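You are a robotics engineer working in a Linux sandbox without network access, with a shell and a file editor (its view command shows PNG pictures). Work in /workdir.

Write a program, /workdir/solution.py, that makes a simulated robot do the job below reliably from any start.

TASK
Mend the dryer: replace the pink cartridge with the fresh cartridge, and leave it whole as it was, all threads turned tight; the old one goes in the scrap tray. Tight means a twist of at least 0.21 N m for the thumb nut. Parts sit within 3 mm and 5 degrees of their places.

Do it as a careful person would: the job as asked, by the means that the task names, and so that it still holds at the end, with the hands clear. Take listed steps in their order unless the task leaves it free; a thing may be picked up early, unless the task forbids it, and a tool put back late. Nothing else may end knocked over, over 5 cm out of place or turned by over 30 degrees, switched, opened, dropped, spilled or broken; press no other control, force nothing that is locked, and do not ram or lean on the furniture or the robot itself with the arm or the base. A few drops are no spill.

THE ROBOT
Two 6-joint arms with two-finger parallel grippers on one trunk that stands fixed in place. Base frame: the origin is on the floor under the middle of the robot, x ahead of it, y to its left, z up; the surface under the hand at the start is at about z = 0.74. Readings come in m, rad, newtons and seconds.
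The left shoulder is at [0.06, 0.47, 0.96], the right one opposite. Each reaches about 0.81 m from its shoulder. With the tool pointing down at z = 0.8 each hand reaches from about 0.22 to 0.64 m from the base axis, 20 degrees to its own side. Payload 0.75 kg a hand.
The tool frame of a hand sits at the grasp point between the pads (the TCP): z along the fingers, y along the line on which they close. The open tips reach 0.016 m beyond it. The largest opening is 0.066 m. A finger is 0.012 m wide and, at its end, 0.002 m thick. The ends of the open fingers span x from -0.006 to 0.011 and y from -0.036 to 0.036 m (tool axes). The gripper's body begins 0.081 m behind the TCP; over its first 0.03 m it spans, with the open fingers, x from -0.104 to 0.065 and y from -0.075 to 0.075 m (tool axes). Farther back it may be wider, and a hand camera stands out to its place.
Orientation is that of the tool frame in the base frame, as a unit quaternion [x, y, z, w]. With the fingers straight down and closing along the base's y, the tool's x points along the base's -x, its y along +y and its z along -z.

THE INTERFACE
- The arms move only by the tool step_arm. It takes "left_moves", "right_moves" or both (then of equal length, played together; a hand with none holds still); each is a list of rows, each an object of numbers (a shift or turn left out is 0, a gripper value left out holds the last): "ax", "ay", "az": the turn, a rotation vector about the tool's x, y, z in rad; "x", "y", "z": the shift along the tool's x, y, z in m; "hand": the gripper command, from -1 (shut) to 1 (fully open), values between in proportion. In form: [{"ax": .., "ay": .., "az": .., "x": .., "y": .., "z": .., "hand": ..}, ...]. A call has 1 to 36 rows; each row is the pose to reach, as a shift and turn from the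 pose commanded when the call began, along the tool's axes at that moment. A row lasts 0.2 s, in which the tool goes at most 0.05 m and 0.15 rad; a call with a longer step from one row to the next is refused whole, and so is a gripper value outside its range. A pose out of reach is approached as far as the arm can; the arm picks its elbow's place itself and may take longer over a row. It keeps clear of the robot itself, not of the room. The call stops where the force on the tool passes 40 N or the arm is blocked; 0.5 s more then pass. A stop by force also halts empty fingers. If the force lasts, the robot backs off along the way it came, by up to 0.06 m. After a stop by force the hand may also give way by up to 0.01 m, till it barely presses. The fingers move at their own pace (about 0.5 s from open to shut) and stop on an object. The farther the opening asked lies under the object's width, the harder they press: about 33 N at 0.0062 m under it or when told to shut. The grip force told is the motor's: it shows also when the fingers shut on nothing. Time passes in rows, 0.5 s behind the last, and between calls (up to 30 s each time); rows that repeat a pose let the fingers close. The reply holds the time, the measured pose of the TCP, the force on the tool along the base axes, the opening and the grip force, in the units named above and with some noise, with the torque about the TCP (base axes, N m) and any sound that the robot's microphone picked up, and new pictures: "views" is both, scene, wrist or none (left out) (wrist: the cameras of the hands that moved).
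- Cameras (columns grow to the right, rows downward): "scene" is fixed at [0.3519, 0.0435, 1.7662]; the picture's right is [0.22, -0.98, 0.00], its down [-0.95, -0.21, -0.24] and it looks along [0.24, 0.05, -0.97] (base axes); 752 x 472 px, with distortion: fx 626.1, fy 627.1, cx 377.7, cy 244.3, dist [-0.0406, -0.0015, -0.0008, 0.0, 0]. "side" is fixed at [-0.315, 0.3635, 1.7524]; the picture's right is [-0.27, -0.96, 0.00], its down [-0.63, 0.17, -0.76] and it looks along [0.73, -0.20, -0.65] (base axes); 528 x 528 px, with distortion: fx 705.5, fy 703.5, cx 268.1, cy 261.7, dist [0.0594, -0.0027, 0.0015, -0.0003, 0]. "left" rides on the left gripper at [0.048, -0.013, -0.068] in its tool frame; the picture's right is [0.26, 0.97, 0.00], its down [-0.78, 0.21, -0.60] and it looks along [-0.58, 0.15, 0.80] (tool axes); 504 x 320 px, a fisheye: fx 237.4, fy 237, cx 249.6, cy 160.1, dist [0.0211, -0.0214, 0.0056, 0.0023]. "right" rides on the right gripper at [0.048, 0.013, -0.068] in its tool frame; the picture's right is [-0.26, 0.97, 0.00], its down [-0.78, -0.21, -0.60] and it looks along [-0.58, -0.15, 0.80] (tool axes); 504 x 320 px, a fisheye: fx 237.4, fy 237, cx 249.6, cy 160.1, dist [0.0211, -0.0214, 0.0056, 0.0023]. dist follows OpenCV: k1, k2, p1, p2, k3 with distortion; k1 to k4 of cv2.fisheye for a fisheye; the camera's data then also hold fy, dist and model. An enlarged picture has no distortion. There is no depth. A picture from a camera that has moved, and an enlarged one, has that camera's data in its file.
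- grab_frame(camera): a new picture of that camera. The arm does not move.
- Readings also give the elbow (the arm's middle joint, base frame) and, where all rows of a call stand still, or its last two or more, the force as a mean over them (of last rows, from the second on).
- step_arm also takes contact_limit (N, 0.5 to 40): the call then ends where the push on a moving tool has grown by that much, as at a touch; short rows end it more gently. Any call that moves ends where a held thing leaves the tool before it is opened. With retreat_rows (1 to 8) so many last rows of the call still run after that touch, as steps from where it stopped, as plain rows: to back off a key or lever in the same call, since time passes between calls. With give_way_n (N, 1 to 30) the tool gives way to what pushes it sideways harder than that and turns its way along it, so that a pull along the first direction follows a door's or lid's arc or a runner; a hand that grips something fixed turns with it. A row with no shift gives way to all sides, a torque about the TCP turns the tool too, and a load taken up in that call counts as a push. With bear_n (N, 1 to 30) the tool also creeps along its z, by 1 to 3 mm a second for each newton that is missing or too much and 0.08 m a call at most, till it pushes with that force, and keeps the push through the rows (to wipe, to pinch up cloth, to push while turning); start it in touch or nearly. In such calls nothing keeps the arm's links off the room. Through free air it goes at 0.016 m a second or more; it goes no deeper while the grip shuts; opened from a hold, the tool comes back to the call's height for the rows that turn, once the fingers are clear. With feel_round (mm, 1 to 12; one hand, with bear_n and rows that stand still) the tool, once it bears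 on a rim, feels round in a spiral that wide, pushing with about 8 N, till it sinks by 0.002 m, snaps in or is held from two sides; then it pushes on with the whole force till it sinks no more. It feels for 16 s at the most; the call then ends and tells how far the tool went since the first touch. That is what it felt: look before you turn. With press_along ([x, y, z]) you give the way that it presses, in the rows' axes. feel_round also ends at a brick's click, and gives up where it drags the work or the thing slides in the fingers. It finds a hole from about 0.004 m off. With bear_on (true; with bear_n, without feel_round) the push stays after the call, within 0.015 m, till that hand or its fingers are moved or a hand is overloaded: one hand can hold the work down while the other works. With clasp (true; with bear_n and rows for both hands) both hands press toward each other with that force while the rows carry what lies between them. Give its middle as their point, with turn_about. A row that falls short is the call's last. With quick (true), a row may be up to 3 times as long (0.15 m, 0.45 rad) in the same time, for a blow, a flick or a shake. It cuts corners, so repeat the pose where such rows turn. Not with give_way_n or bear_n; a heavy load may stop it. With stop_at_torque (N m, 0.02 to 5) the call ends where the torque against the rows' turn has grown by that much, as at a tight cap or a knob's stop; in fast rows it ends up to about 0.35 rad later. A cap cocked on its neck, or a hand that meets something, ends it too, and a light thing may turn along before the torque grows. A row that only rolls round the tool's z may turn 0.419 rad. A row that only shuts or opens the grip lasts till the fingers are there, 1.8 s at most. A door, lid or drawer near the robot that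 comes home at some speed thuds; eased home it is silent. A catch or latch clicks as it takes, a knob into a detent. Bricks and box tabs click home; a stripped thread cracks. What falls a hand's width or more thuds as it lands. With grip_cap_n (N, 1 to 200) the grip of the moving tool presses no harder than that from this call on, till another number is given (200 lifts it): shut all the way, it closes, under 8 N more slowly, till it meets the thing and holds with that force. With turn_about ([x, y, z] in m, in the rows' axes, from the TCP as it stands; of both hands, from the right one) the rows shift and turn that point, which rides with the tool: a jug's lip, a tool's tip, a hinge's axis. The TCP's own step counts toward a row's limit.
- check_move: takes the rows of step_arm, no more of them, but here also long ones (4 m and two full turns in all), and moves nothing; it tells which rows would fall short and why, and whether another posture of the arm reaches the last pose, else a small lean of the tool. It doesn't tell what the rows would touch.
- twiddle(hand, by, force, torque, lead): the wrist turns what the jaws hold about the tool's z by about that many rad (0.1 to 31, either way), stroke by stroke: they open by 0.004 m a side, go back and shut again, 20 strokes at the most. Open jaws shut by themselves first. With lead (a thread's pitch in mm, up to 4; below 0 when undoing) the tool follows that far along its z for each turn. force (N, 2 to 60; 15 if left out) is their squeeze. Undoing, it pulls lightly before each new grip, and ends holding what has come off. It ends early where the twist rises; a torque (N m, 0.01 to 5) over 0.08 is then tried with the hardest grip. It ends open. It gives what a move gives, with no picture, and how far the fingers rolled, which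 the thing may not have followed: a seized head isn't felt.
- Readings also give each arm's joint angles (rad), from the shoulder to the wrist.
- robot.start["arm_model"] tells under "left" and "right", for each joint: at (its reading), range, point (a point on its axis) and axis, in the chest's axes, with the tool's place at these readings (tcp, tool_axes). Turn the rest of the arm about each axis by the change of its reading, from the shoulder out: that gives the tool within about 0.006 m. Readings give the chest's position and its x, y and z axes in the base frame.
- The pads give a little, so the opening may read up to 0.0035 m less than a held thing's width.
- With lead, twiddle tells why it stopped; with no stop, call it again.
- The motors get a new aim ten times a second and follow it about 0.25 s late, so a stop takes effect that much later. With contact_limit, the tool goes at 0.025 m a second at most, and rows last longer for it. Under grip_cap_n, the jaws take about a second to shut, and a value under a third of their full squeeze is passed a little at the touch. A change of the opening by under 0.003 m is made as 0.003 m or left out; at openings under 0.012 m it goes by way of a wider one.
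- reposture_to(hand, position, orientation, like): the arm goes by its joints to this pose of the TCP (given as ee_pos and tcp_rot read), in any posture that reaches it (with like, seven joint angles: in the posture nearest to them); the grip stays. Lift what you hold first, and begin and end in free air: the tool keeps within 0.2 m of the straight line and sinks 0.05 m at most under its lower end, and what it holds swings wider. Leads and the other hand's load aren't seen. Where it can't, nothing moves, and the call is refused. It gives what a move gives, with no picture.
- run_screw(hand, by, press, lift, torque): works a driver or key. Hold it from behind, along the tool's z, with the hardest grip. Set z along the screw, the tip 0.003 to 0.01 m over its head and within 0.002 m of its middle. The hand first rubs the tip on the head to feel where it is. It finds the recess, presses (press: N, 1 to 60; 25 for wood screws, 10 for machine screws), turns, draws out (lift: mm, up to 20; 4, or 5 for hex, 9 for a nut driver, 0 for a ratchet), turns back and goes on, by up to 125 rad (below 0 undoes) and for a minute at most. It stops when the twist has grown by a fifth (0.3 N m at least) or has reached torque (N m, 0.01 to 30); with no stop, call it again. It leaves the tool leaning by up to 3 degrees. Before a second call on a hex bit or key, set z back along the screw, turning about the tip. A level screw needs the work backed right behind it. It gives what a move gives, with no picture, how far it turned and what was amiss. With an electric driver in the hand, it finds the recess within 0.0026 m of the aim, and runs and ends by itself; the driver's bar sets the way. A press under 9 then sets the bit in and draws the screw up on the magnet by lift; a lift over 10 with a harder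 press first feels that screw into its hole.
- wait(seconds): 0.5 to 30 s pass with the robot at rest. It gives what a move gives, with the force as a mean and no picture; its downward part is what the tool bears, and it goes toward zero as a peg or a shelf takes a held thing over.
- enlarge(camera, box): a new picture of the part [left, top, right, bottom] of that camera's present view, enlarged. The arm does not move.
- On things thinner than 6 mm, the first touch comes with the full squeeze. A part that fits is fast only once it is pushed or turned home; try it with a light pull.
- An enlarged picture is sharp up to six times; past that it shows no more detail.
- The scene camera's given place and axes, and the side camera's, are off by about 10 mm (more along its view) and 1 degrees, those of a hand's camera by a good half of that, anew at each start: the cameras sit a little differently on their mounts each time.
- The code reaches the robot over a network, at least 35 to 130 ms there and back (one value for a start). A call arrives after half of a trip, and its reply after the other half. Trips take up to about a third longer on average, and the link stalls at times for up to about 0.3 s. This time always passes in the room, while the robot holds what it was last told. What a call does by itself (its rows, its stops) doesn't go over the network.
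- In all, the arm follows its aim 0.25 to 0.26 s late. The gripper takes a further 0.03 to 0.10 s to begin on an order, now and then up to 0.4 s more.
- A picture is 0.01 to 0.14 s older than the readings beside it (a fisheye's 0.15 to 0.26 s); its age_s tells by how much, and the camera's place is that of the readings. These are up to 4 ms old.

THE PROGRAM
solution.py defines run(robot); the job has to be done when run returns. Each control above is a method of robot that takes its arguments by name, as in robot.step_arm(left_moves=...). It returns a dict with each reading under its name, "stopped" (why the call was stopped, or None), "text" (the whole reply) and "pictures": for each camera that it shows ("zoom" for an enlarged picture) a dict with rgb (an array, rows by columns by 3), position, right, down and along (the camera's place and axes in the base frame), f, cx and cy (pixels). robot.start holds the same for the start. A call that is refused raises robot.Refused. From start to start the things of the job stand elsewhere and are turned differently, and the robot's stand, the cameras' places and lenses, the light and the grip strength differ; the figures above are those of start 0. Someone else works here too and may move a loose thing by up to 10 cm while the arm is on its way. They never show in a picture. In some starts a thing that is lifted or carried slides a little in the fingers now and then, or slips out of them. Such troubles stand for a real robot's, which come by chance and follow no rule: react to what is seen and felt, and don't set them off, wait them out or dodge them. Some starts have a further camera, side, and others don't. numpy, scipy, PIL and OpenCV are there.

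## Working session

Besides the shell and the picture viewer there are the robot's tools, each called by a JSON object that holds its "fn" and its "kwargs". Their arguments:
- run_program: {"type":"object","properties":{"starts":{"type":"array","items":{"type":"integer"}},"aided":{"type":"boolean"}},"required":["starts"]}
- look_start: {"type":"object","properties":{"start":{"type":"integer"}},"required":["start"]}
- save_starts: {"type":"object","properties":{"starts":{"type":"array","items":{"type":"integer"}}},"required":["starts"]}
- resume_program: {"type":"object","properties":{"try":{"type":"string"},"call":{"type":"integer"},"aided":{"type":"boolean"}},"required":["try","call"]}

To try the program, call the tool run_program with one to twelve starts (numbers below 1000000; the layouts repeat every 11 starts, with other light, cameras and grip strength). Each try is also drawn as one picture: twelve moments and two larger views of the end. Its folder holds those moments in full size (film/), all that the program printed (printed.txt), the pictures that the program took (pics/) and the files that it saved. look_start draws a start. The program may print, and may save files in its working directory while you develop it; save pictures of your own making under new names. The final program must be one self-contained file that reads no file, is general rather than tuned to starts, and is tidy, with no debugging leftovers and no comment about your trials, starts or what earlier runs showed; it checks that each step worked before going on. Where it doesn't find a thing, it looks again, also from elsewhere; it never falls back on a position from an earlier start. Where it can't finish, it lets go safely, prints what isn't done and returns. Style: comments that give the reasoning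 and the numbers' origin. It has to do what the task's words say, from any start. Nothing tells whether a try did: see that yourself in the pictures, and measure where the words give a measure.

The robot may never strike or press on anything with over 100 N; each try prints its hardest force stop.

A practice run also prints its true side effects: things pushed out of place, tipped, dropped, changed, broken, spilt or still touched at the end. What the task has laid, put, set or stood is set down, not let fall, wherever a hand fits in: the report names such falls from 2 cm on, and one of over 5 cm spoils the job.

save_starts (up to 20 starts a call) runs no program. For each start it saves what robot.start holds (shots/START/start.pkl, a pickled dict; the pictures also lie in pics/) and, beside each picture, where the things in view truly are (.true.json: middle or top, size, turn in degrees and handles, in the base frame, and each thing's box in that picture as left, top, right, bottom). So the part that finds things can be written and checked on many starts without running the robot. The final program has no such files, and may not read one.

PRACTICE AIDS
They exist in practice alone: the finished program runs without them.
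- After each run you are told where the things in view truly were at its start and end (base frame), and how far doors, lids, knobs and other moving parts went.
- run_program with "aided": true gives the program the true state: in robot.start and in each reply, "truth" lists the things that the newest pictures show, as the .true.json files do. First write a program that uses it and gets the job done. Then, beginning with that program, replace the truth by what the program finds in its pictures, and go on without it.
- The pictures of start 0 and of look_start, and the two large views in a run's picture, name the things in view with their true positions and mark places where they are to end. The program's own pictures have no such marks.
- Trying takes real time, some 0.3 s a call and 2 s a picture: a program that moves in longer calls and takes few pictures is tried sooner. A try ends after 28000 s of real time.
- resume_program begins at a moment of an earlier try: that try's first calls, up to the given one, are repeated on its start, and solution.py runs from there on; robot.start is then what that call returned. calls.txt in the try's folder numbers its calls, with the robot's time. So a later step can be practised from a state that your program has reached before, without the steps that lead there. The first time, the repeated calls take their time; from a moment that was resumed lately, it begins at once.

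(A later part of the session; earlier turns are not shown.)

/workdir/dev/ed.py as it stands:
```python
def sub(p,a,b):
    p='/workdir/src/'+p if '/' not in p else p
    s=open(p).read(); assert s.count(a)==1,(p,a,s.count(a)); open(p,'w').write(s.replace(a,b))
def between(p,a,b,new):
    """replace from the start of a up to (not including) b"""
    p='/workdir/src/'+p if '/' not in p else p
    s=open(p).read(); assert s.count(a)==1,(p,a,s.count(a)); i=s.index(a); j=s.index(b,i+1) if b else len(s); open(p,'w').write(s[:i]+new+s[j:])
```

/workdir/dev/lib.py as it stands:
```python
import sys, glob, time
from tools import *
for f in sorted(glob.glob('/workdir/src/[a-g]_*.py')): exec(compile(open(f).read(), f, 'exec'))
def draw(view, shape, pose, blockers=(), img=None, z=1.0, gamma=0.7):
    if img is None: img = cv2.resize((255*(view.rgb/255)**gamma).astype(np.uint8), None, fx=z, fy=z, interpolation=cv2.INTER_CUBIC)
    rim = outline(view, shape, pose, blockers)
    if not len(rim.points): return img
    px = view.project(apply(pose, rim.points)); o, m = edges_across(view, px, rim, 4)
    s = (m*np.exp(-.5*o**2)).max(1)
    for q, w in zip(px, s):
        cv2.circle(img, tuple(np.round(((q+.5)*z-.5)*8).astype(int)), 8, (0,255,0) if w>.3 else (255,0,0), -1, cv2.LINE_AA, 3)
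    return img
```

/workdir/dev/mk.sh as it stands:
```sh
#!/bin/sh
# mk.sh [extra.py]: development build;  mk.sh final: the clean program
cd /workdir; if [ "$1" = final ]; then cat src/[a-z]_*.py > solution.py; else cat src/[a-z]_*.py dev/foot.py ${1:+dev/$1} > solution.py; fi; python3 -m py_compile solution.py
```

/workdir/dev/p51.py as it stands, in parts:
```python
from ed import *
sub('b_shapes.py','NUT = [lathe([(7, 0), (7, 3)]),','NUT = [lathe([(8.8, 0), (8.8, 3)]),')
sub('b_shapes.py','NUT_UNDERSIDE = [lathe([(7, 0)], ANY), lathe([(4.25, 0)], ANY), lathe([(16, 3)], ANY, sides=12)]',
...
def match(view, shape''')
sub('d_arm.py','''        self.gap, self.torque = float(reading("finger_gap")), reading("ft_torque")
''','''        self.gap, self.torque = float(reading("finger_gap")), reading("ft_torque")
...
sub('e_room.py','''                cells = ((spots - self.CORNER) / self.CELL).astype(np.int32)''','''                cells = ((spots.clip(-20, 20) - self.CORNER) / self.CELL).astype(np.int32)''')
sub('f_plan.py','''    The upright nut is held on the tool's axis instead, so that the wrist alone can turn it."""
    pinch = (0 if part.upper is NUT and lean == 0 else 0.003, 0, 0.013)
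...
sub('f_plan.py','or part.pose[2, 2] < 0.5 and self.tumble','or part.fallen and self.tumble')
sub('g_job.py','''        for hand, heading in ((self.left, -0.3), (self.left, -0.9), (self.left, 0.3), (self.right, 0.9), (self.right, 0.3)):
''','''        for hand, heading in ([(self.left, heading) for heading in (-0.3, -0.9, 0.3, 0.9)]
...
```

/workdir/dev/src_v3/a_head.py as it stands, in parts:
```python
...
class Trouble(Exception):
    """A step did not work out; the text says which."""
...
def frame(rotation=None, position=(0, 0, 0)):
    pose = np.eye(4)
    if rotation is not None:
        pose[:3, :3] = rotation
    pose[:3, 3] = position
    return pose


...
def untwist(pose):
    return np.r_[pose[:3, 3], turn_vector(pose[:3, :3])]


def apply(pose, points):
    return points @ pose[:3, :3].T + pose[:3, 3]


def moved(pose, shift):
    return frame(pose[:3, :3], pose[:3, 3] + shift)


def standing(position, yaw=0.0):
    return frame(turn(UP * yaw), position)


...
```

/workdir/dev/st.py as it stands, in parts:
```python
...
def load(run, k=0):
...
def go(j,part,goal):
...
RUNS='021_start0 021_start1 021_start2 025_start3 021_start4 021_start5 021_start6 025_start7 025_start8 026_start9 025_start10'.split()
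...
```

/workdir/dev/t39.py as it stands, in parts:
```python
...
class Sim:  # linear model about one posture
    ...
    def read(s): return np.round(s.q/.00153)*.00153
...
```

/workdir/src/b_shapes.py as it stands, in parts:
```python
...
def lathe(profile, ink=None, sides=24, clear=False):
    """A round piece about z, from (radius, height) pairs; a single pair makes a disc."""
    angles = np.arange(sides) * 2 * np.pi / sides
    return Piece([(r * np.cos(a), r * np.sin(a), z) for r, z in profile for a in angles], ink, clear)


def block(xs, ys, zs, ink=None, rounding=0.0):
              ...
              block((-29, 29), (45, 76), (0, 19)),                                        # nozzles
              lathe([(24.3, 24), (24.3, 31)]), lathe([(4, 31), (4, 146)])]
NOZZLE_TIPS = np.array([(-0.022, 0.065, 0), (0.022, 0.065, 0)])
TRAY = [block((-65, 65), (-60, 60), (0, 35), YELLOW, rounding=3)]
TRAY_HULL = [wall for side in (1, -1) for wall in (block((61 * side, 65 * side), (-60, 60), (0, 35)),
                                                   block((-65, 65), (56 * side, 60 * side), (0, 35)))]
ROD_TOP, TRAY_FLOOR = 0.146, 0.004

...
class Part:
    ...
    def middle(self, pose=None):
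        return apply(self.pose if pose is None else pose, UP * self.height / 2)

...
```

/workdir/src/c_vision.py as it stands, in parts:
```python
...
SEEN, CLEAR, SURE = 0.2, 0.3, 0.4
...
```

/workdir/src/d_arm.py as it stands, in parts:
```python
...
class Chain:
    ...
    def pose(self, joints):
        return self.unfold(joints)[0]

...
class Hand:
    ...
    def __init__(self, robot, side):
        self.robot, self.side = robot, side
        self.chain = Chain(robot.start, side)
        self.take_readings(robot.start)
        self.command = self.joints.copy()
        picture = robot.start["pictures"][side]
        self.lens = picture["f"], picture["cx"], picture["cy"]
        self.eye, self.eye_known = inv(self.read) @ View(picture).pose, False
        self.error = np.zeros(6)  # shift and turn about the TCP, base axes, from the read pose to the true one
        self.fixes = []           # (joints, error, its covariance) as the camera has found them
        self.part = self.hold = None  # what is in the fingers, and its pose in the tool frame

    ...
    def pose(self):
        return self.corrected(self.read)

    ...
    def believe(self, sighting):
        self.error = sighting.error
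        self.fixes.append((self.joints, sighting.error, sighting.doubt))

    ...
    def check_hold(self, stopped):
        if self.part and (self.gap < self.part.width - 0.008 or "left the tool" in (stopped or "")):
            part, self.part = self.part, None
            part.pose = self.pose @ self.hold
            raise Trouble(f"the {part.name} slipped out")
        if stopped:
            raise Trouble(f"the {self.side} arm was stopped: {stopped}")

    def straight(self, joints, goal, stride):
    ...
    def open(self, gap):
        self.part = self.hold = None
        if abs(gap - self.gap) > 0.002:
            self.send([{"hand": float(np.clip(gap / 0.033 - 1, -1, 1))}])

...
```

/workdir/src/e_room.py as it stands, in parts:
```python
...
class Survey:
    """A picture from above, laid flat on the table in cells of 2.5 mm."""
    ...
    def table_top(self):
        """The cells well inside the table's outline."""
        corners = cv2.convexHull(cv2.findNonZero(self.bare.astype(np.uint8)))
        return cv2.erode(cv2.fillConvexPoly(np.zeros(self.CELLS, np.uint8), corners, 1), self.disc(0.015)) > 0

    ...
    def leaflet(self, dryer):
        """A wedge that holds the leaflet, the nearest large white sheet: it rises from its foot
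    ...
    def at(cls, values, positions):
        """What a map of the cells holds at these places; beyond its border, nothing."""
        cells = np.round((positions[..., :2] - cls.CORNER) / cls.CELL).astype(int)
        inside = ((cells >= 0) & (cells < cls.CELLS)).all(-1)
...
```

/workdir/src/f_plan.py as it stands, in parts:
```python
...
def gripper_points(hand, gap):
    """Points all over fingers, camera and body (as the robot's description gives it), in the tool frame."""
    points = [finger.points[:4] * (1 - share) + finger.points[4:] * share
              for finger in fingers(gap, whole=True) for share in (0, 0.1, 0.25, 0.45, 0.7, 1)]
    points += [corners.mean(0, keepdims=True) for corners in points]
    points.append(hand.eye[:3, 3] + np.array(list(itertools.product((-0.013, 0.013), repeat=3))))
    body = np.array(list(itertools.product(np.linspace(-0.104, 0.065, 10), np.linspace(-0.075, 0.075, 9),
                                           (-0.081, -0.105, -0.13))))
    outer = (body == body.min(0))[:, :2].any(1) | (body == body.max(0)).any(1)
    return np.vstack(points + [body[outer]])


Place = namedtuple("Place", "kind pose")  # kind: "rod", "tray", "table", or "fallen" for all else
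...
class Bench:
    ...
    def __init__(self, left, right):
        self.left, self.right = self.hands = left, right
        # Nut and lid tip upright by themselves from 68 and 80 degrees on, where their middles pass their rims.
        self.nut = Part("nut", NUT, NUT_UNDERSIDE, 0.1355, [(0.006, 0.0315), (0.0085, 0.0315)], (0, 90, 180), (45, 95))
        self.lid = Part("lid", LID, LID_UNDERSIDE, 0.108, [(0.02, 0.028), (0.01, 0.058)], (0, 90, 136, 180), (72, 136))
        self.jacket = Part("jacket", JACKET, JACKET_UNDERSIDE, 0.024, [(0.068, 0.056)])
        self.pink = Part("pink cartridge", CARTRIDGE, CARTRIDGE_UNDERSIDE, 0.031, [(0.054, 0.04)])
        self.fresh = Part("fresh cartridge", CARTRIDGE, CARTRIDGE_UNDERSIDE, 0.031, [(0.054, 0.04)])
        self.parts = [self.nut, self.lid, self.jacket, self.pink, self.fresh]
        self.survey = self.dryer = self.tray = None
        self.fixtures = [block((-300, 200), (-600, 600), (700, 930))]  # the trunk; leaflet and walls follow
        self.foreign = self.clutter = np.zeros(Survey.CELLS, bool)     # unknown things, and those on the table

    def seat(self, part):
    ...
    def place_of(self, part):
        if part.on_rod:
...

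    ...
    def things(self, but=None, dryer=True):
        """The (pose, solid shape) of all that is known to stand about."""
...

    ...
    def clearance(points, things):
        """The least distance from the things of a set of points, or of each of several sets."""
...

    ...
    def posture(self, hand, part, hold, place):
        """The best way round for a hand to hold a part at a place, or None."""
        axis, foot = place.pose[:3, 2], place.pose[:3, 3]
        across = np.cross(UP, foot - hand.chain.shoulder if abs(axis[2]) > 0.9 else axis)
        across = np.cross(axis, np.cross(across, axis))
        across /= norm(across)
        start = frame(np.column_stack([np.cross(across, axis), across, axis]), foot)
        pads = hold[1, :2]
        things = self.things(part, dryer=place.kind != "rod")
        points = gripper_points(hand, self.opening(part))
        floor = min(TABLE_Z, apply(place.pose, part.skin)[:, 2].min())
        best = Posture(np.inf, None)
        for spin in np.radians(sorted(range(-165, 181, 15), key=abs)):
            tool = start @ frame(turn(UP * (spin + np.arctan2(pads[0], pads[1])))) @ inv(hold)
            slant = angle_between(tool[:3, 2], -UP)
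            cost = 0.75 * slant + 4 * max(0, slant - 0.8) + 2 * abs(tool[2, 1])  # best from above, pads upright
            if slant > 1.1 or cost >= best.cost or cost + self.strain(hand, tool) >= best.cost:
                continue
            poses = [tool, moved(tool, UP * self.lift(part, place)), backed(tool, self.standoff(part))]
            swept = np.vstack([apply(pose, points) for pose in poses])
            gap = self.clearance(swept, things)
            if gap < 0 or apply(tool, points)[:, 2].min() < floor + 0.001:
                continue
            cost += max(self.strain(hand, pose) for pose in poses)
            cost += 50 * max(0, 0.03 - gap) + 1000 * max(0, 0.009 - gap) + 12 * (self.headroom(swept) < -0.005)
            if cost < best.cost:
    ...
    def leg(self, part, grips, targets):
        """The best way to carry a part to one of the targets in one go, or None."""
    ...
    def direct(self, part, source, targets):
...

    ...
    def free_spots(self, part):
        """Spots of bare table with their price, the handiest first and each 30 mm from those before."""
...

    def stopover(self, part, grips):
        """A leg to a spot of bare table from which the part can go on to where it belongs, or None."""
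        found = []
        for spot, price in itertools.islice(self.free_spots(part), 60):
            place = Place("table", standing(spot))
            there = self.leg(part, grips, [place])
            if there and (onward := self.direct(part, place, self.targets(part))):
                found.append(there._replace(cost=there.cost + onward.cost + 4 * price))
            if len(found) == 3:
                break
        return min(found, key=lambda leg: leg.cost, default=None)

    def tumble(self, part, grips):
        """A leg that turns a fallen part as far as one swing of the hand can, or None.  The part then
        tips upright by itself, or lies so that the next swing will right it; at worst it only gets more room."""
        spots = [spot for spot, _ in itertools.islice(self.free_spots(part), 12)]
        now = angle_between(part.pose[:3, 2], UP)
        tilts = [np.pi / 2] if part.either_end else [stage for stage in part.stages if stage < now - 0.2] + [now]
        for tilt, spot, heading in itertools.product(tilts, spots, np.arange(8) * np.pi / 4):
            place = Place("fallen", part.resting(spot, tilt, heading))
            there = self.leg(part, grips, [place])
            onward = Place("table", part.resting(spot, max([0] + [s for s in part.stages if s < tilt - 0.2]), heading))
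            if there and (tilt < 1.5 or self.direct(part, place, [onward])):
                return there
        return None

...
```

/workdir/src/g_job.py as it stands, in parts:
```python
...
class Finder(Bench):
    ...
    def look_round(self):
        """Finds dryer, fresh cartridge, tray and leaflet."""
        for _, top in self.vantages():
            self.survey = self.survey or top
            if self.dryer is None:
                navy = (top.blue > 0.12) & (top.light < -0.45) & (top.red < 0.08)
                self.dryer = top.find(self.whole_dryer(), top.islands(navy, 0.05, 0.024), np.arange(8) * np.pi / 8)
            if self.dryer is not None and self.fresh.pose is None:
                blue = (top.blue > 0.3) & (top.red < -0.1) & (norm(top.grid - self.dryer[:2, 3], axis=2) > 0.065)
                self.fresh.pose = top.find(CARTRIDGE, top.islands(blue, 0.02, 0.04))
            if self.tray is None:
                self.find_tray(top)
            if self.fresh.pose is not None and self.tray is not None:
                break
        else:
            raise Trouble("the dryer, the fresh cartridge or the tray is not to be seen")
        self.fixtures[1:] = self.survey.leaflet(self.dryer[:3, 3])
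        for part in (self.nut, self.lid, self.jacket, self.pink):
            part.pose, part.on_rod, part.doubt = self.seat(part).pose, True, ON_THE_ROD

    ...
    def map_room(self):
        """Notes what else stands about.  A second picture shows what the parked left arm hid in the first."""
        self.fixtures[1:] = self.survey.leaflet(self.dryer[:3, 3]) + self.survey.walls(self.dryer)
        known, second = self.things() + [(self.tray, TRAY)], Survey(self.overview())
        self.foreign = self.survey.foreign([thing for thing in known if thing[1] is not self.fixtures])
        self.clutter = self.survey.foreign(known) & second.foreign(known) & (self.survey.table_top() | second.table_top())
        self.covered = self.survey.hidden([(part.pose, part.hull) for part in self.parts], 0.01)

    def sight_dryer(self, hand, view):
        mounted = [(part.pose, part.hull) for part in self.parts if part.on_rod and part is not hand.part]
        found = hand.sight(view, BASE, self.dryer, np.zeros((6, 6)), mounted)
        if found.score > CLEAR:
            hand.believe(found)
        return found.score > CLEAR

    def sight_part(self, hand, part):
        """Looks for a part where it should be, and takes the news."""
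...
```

View /workdir/pics/m.png

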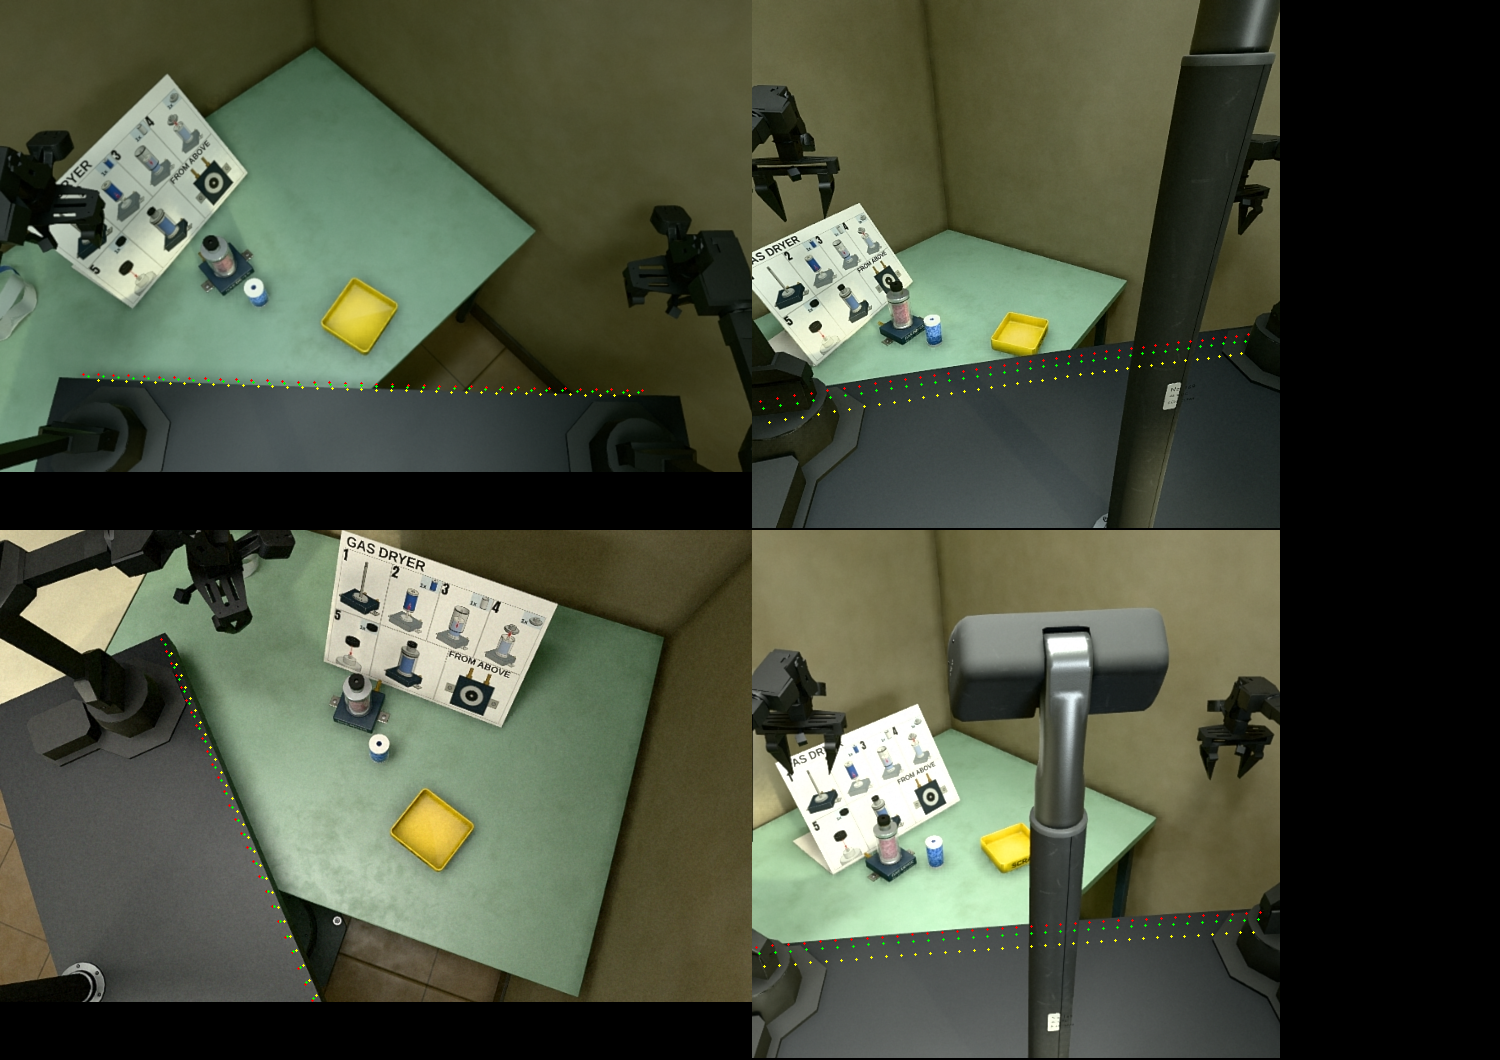

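```bash
cd /workdir/dev; cp -r ../src src_v4; cat > p54.py <<'E'
from ed import *
sub('b_shapes.py','''              lathe([(24.3, 24), (24.3, 31)]), lathe([(4, 31), (4, 146)])]
''','''              lathe([(24.3, 24), (24.3, 31)]), lathe([(4, 31), (4, 146)])]
ROD_GUARD = [lathe([(14, 31), (14, 146)], clear=True)]  # too thick to slip between the points of a gripper
''')
sub('b_shapes.py','''ROD_TOP, TRAY_FLOOR''','''TRUNK = [block((-300, 180), (-600, 600), (700, 835))] + [block((-20, 140), (y - 80, y + 80), (835, 1020))
                                                         for y in (-470, 470)]  # slab and shoulders
ROD_TOP, TRAY_FLOOR''')
sub('f_plan.py','''        self.fixtures = [block((-300, 200), (-600, 600), (700, 930))]  # the trunk; leaflet and walls follow
        self.foreign = self.clutter = np.zeros(Survey.CELLS, bool)     # unknown things, and those on the table
''','''        self.fixtures = TRUNK                                       # leaflet and walls follow
        self.foreign = self.clutter = np.zeros(Survey.CELLS, bool)  # unknown things, and those on the table
''')
sub('g_job.py','self.fixtures[1:] = self.survey.leaflet(self.dryer[:3, 3])\n','self.fixtures = TRUNK + self.survey.leaflet(self.dryer[:3, 3])\n')
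sub('g_job.py','self.fixtures[1:] = self.survey.leaflet(self.dryer[:3, 3]) +','self.fixtures = TRUNK + self.survey.leaflet(self.dryer[:3, 3]) +')
sub('f_plan.py','''    """Points all over fingers, camera and body (as the robot's description gives it), in the tool frame."""''',
'''    """Points all over fingers, camera, body (as the robot's description gives it) and wrist, in the tool frame."""''')
sub('f_plan.py','''    return np.vstack(points + [body[outer]])''','''    wrist = lathe([(45, z) for z in range(-240, -140, 22)], sides=12).points
    return np.vstack(points + [body[outer], wrist])''')
sub('f_plan.py','''        things = self.things(part, dryer=place.kind != "rod")
''','''        things = self.things(part, dryer=place.kind != "rod") + [(self.dryer, ROD_GUARD)] * (place.kind != "rod")
''')
sub('f_plan.py','''  # best from above, pads upright
''','''  # best from above, pads upright
            cost += 6 * sum(abs(untwist(inv(tool) @ knock) / np.repeat((0.08, 0.3), 3)).max() < 1 for knock in hand.knocks)
''')
sub('d_arm.py','''        self.part = self.hold = None  # what''','''        self.knocks = []          # poses in which the hand was stopped; it is not planned into them again
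        self.part = self.hold = None  # what''')
sub('d_arm.py','''        if stopped:
            raise Trouble(f"the {self.side} arm was stopped''','''        if stopped:
            self.knocks.append(self.pose)
            raise Trouble(f"the {self.side} arm was stopped''')
sub('g_job.py','''        hand.believe(found)
        part.pose, part.doubt = found.pose,''','''        hand.believe(found)
        if found.score > SURE + 0.1:
            part.unproven.clear()
        part.pose, part.doubt = found.pose,''')
E
python3 p54.py; cat t43.py; cat foot.py | head -90
```

```text
from st import *
def case(seed):
    rng=np.random.default_rng(seed); i=seed%11; k=int(rng.integers(8)); j=load(RUNS[i],k)
    part,goal=((j.nut,'table'),(j.lid,'table'),(j.jacket,'table'),(j.pink,'tray'),(j.fresh,'rod'),(j.jacket,'rod'),(j.lid,'rod'),(j.nut,'rod'))[k]
    part.on_rod=False; tilt=rng.choice(part.rests[1:])
    while True:
        spot=j.dryer[:3,3]+np.r_[rng.normal(size=2)*.13+(-.05,-.03),0]; h=rng.uniform(0,6.28); part.pose=part.resting(spot,tilt,h)
        gap=j.clearance(apply(part.pose,part.skin),j.things(part))
        if gap>0 and j.place_of(part).kind=='fallen' and Survey.at(j.survey.table_top(),spot) and not Survey.at(j.clutter,spot): break
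    return j,part,goal,'%d L%d %s %.0f %s h%.0f gap %.0f reach %.2f %.2f:'%(seed,i,part.name[:3],np.degrees(tilt),(spot[:2]*100).round().astype(int),np.degrees(h),gap*1e3,*[norm((spot-x.chain.shoulder)[:2]) for x in j.hands])
if __name__=='__main__':
  for seed in eval(sys.argv[1]):
    j,part,goal,s=case(seed); print(s,go(j,part,goal),flush=True)


# ================= development only
import pickle, sys, time, os, traceback
np.set_printoptions(precision=2, suppress=True, linewidth=190)
class Rec:
    def __init__(s, robot):
        s.r = robot; s.start = robot.start; s.Refused = robot.Refused; s.n = 0; s.log = []; s.truth = {}; s.clock = 0
        s._add('start', {}, robot.start)
    def _add(s, name, kw, rep):
        d = {k: v for k, v in rep.items() if k != 'pictures'}
        d['pictures'] = {c: {k: v for k, v in p.items() if k != 'rgb'} for c, p in rep.get('pictures', {}).items()}
        s.log.append(dict(n=s.n, name=name, kw=kw, rep=d, tag='')); s.clock = rep.get('clock', s.clock)
        if rep.get('stopped'): print('   [%d] STOP' % s.n, rep['stopped'])
        for k in rep:
            if 'sound' in k and rep[k]: print('   [%d] SOUND' % s.n, rep[k])
    def __getattr__(s, name):
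        f = getattr(s.r, name)
        def g(**kw):
            s.n += 1; rep = f(**kw); s._add(name, kw, rep); return rep
        return g
REC = JOB = None
def _draw(view, shape, pose, blockers, label):
    if not hasattr(view, 'dbg'):
        view.dbg = np.ascontiguousarray((255 * (view.rgb / 255) ** .7).astype(np.uint8)); view.name = 'dbg/%03d.jpg' % REC.n; view.k = 0
        cv2.putText(view.dbg, str(REC.n), (440, 14), 0, .5, (255, 255, 0), 1)
    rim = outline(view, shape, pose, blockers)
    if len(rim.points):
        px = view.project(apply(pose, rim.points)); o, m = edges_across(view, px, rim, 4)
        for q, w in zip(px, (m * np.exp(-.5 * o ** 2)).max(1)):
            cv2.circle(view.dbg, tuple(np.round(q * 8).astype(int)), 7, (0, 255, 0) if w > .3 else (255, 0, 0), -1, cv2.LINE_AA, 3)
    view.k += 1; cv2.putText(view.dbg, label, (4, 14 * view.k), 0, .45, (0, 0, 0), 1); cv2.imwrite(view.name, view.dbg[..., ::-1])
def _name(shape):
    for n, s in (('nut', NUT), ('lid', LID), ('jacket', JACKET), ('cart', CARTRIDGE), ('tray', TRAY)):
        if shape[0] is s[0]: return n
    return 'base' if shape is BASE else 'fingers' if len(shape) == 2 else 'dryer'
FITS = []
_match = match
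def match(view, shape, expected, doubt, blockers=(), **k):
    f = _match(view, shape, expected, doubt, blockers, **k)
    if k.get('tries', 8):
        d = untwist(inv(expected) @ f.pose); d = np.r_[(f.pose - expected)[:3, 3] * 1000, np.degrees(angle_between(f.pose[:3, 2], expected[:3, 2]))]
        print('      [%d] fit %s %.2f' % (REC.n, _name(shape), f.score), d.round(1)); _draw(view, shape, f.pose, blockers, '%s %.2f' % (_name(shape), f.score))
        FITS.append(dict(n=REC.n, name=_name(shape), pose=f.pose, score=f.score, expected=expected, doubt=doubt, held=len(blockers) == 1, bl=[(p, [(q.points, q.opaque) for q in s]) for p, s in blockers]))
    return f
_try = Job.try_pose; _best = {}
def try_pose(self, view, part, pose, leaning):
    s, p = _try(self, view, part, pose, leaning); n = view.__dict__.setdefault('n', REC.n)
    if s > _best.get(n, (-9,))[0]:
        _best[n] = (s, p, view, part)
    return s, p
Job.try_pose = try_pose
def _flush(j, part):
    for n, (s, p, view, part) in _best.items():
        print('      [%d] spot %s %.2f' % (n, part.name, s), (part.middle(p) * 1e3).round(0), 'tilt %.0f' % np.degrees(angle_between(p[:3, 2], UP)))
        k, REC.n = REC.n, n; _draw(view, part.shape(p), inv(view.pose) @ p, [], '%s %.2f' % (part.name, s)); REC.n = k
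    _best.clear()
    return '%s %s tilt %.0f %s' % (j.place_of(part).kind, (part.middle() * 1e3).round(0), np.degrees(angle_between(part.pose[:3, 2], UP)), 'LEANING' * (part.doubt is LEANING))
def _fmt(a):
    if isinstance(a, Hand): return a.side[0].upper()
    if isinstance(a, Part): return a.name.split()[0]
    if isinstance(a, Leg): return 'Leg(%.2f %s %s)' % (a.cost, _fmt(a.grip), _fmt(a.place))
    if isinstance(a, Grip): return '%s lean %.0f' % (a.hand.side, np.degrees(a.lean))
    if isinstance(a, Place): return a.kind + _fmt(a.pose)
    if isinstance(a, np.ndarray): return str((a[:3, 3] * 1000).round(1) if a.shape == (4, 4) else (a * 1000).round(1) if a.ndim == 1 else '')
    if isinstance(a, float): return '%.4f' % a
    if isinstance(a, (list, View)): return ''
    return str(a)
def _wrap(cls, name, after=None, before=False):
    f = getattr(cls, name, None)
    if f is None: return
    def g(self, *a, **k):
        if before: print('[%d t%.0f] %s' % (REC.n, REC.clock, name), *map(_fmt, a), flush=True)
        t = time.process_time(); r = f(self, *a, **k)
        if after: print('    [%d] %s ->' % (REC.n, name), _fmt(r), after(self, *a), '(%.0fs)' % (time.process_time() - t) if time.process_time() - t > 3 else '', flush=True)
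        return r
    setattr(cls, name, g)
def _foot(j, h, *a):
    if not h.part: return 'tcp', ((h.pose[:3, 3] - j.dryer[:3, 3]) * 1000).round(1).tolist()
    P = h.pose @ h.hold; return 'foot %s tilt %s' % (((P[:3, 3] - j.dryer[:3, 3]) * 1000).round(1), np.degrees(P[:2, 2]).round(1))
for n in ('bring', 'pick', 'set_down', 'mount', 'search', 'unscrew', 'tighten', 'get_clear'): _wrap(Job, n, before=True)
_wrap(Job, 'plan', lambda j, *a: ''); _wrap(Job, 'secure', lambda j, *a: ''); _wrap(Job, 'search', _flush); _wrap(Job, 'tighten', lambda j, *a: j.twist); _wrap(Job, 'tray_has_moved', lambda j: '')
_wrap(Job, 'sight_hold', lambda j, h, v: 'pinch %s tilt %s gap %.1f' % ((apply(h.hold, UP * h.part.grip) * 1000).round(1), np.degrees(h.hold[:2, 2]).round(1), h.gap * 1000))
_wrap(Job, 'sight_part', lambda j, h, p, *a: '%s %s tilt %.1f err %s' % (_fmt(p), ((p.pose[:3, 3] - j.dryer[:3, 3]) * 1000).round(1), np.degrees(angle_between(p.pose[:3, 2], UP)), (h.error * [1e3, 1e3, 1e3, 57.3, 57.3, 57.3]).round(1)))
_wrap(Job, 'sight_dryer', lambda j, h, v: 'err %s' % (h.error * [1e3, 1e3, 1e3, 57.3, 57.3, 57.3]).round(2))
STEPS = []
_creep = Hand.creep
def creep(self, shift, point, pressing=False):
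    a = apply(self.pose, point); _creep(self, shift, point, pressing); d = apply(self.pose, point) - a
    STEPS.append((shift, d))
```

```bash
cd /workdir/dev; cat > p55.py <<'E'
from ed import *
sub('b_shapes.py','''              lathe([(24.3, 24), (24.3, 31)]), lathe([(4, 31), (4, 146)])]
ROD_GUARD = [lathe([(14, 31), (14, 146)], clear=True)]  # too thick to slip between the points of a gripper
''','''              lathe([(24.3, 24), (24.3, 31)]),
              lathe([(14, 31), (14, 146)])]  # the rod, too thick to slip between the points of a gripper
''')
sub('f_plan.py',''' + [(self.dryer, ROD_GUARD)] * (place.kind != "rod")''','')
E
python3 p55.py; export OMP_NUM_THREADS=1; (python3 st.py 0 1 2 3 4 5 > o1.txt 2>&1 &  python3 st.py 6 7 8 9 10 > o2.txt 2>&1; wait); cat o1.txt o2.txt
```

```text
0 nut l0 c1.3 table[52 38]; 1s lid l0 c1.7 table[42 18]; 5s jac l5 c1.9 table[40 32]; 6s pin l5 c4.0 table[42  4]; r25 c2.0 tray[61 -7]; 14s fre l45 c4.8 table[46  6]; l5 c0.2 rod; 6s
1 nut l0 c1.6 table[42 34]; 2s lid l0 c2.2 table[36 22]; 2s jac l5 c2.8 table[36 46]; 6s pin l0 c0.1 tray[46  6]; 1s fre l25 c5.5 table[34 -6]; l5 c0.2 rod; 15s
2 nut l0 c1.5 table[40 24]; 3s lid l0 c1.4 table[50 38]; 2s jac l5 c2.0 table[42 10]; 4s pin l10 c3.7 table[40 -4]; r15 c1.3 tray[ 59 -13]; 15s fre l45 c5.0 table[36 38]; l5 c0.2 rod; 4s
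3 nut l0 c1.6 table[60 28]; 2s lid l0 c2.2 table[36 44]; 2s jac l0 c2.3 table[54 16]; 1s pin l0 c0.1 tray[35  3]; 0s fre l0 c0.4 rod; 2s
4 nut l0 c1.5 table[38 42]; 2s lid l0 c2.1 table[36 24]; 4s jac l0 c2.3 table[38 56]; 1s pin l10 c2.1 tray[49  1]; 0s fre l0 c0.1 rod; 0s
5 nut l0 c1.4 table[50 36]; 1s lid l5 c1.7 table[40 28]; 3s jac l5 c2.2 table[44 16]; 4s pin l10 c2.3 tray[48  1]; 2s fre l55 c7.6 table[38 42]; l5 c0.2 rod; 6s
6 nut l0 c1.2 table[36 24]; 2s lid l0 c1.5 table[36 38]; 3s jac l0 c2.2 table[36 10]; 2s pin l0 c3.9 table[48 14]; l25 c2.1 tray[50 -2]; 11s fre l10 c0.7 rod; 1s
7 nut l0 c1.3 table[50 44]; 2s lid l0 c1.7 table[38 38]; 4s jac l0 c1.8 table[36 24]; 2s pin l10 c1.5 tray[45 -1]; 1s fre l10 c0.7 rod; 1s
8 nut l0 c1.6 table[38 32]; 2s lid l0 c2.2 table[36 46]; 6s jac l0 c3.0 table[40 60]; 2s pin l0 c0.2 tray[40  6]; 1s fre l25 c3.7 table[52 14]; l0 c0.2 rod; 9s
9 nut l0 c1.5 table[44 44]; 1s lid l0 c1.9 table[36 24]; 4s jac l0 c1.9 table[34 36]; 1s pin l10 c1.5 tray[42 -1]; 2s fre l0 c0.1 rod; 0s
10 nut l0 c1.3 table[46 40]; 2s lid l0 c1.6 table[38 30]; 3s jac l0 c2.3 table[36 48]; 1s pin l0 c0.1 tray[38  4]; 1s fre l15 c3.1 table[52 14]; l0 c0.1 rod; 8s
```

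```bash
cd /workdir/dev; export OMP_NUM_THREADS=1; (timeout 560 python3 t43.py "range(0,40)" > o1.txt 2>&1 &  timeout 560 python3 t43.py "range(40,80)" > o2.txt 2>&1; wait); cat o1.txt o2.txt | wc -l; grep -h FAIL o1.txt o2.txt; grep -h Error o1.txt o2.txt
```

```text
74
6 L6 pin 90 [67 -6] h135 gap 41 reach 0.81 0.73:  FAIL 2s
10 L10 lid 180 [51 -1] h50 gap 43 reach 0.66 0.64:  r150 c1.6 136deg[ 51 -12]; r122 c13.9 72deg[ 51 -12]; FAIL 46s
12 L1 fre 90 [71  4] h241 gap 93 reach 0.78 0.83:  FAIL 1s
16 L5 fre 90 [74 15] h315 gap 56 reach 0.76 0.92:  FAIL 1s
32 L10 nut 90 [53 -4] h165 gap 93 reach 0.69 0.64:  r-70 c2.4 45deg[ 53 -16]; FAIL 55s
49 L5 nut 90 [69 23] h224 gap 25 reach 0.67 0.94:  FAIL 2s
56 L1 jac 90 [77  2] h94 gap 73 reach 0.84 0.87:  FAIL 1s
63 L8 pin 90 [77  2] h182 gap 95 reach 0.84 0.86:  FAIL 3s
```

```bash
cd /workdir/dev; cat > p56.py <<'E'
from ed import *
between('f_plan.py','    def stopover(self','    def tumble(self','''    def stopover(self, part, grips):
        """A leg to a spot of bare table from which the part can go on to where it belongs, or else
        to one that is at least 50 mm nearer to that; None if there is neither."""
        targets, through, nearer = self.targets(part), [], []
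        for spot, price in itertools.islice(self.free_spots(part), 60):
            place = Place("table", standing(spot))
            there = self.leg(part, grips, [place])
            gain = np.subtract(*norm((np.array([part.middle(), spot]) - targets[0].pose[:3, 3])[:, :2], axis=1))
            if there and (onward := self.direct(part, place, targets)):
                through.append(there._replace(cost=there.cost + onward.cost + 4 * price))
            elif there and gain > 0.05:
                nearer.append(there._replace(cost=there.cost - 30 * gain))
            if len(through) == 3:
                break
        return min(through or nearer, key=lambda leg: leg.cost, default=None)

''')
E
python3 p56.py; export OMP_NUM_THREADS=1; (timeout 560 python3 t43.py "[10]" > o1.txt 2>&1 &  timeout 560 python3 t43.py "[32]" > o2.txt 2>&1; wait); cat o1.txt o2.txt; ./mk.sh
```

```text
10 L10 lid 180 [51 -1] h50 gap 43 reach 0.66 0.64:  r150 c1.6 136deg[ 51 -12]; r122 c13.9 72deg[ 51 -12]; FAIL 36s
32 L10 nut 90 [53 -4] h165 gap 93 reach 0.69 0.64:  r-70 c2.4 45deg[ 53 -16]; r0 c-1.4 table[ 48 -10]; FAIL 62s
```

```bash
cd /workdir/dev; cat > t57.py <<'E'
from st import *
def case(seed):
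    rng=np.random.default_rng(seed); i=seed%11; k=int(rng.integers(4,8)); j=load(RUNS[i],k)
    part,goal=((j.nut,'table'),(j.lid,'table'),(j.jacket,'table'),(j.pink,'tray'),(j.fresh,'rod'),(j.jacket,'rod'),(j.lid,'rod'),(j.nut,'rod'))[k]
    p0=part.pose
    while True:
        h=rng.uniform(0,6.28); part.pose=moved(p0,rng.uniform(.06,.1)*np.array([np.cos(h),np.sin(h),0])); spot=part.pose[:3,3]
        gap=j.clearance(apply(part.pose,part.skin),j.things(part))
        if gap>0.01 and j.place_of(part).kind=='table' and Survey.at(j.survey.table_top(),spot) and not Survey.at(j.clutter,spot): break
    return j,part,goal,'%d L%d %s %s gap %.0f reach %.2f %.2f:'%(seed,i,part.name[:3],(spot[:2]*100).round().astype(int),gap*1e3,*[norm((spot-x.chain.shoulder)[:2]) for x in j.hands])
if __name__=='__main__':
  for seed in eval(sys.argv[1]):
    j,part,goal,s=case(seed); print(s,go(j,part,goal),flush=True)
E
export OMP_NUM_THREADS=1; (timeout 570 python3 t57.py "range(0,110)" > o1.txt 2>&1 &  timeout 570 python3 t57.py "range(110,220)" > o2.txt 2>&1; wait); cat o1.txt o2.txt | wc -l; grep -h "FAIL\|Error\| c-" o1.txt o2.txt; cat o1.txt o2.txt | awk -F';' 'NF>3'
```

```text
220
112 L2 fre [70  7] gap 99 reach 0.76 0.84:  FAIL 0s
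176 L0 fre [72  9] gap 70 reach 0.77 0.87:  FAIL 0s
214 L5 fre [76 12] gap 58 reach 0.78 0.91:  FAIL 0s
```

```bash
cd /workdir/dev; cat > p58.py <<'E'
from ed import *
s=open('/workdir/dev/src_v4/f_plan.py').read(); old=s[s.index('    def stopover(self'):s.index('    def tumble(self')]
between('f_plan.py','    def stopover(self','    def tumble(self',old)
E
python3 p58.py; ./mk.sh
```

```text
(no output)
```

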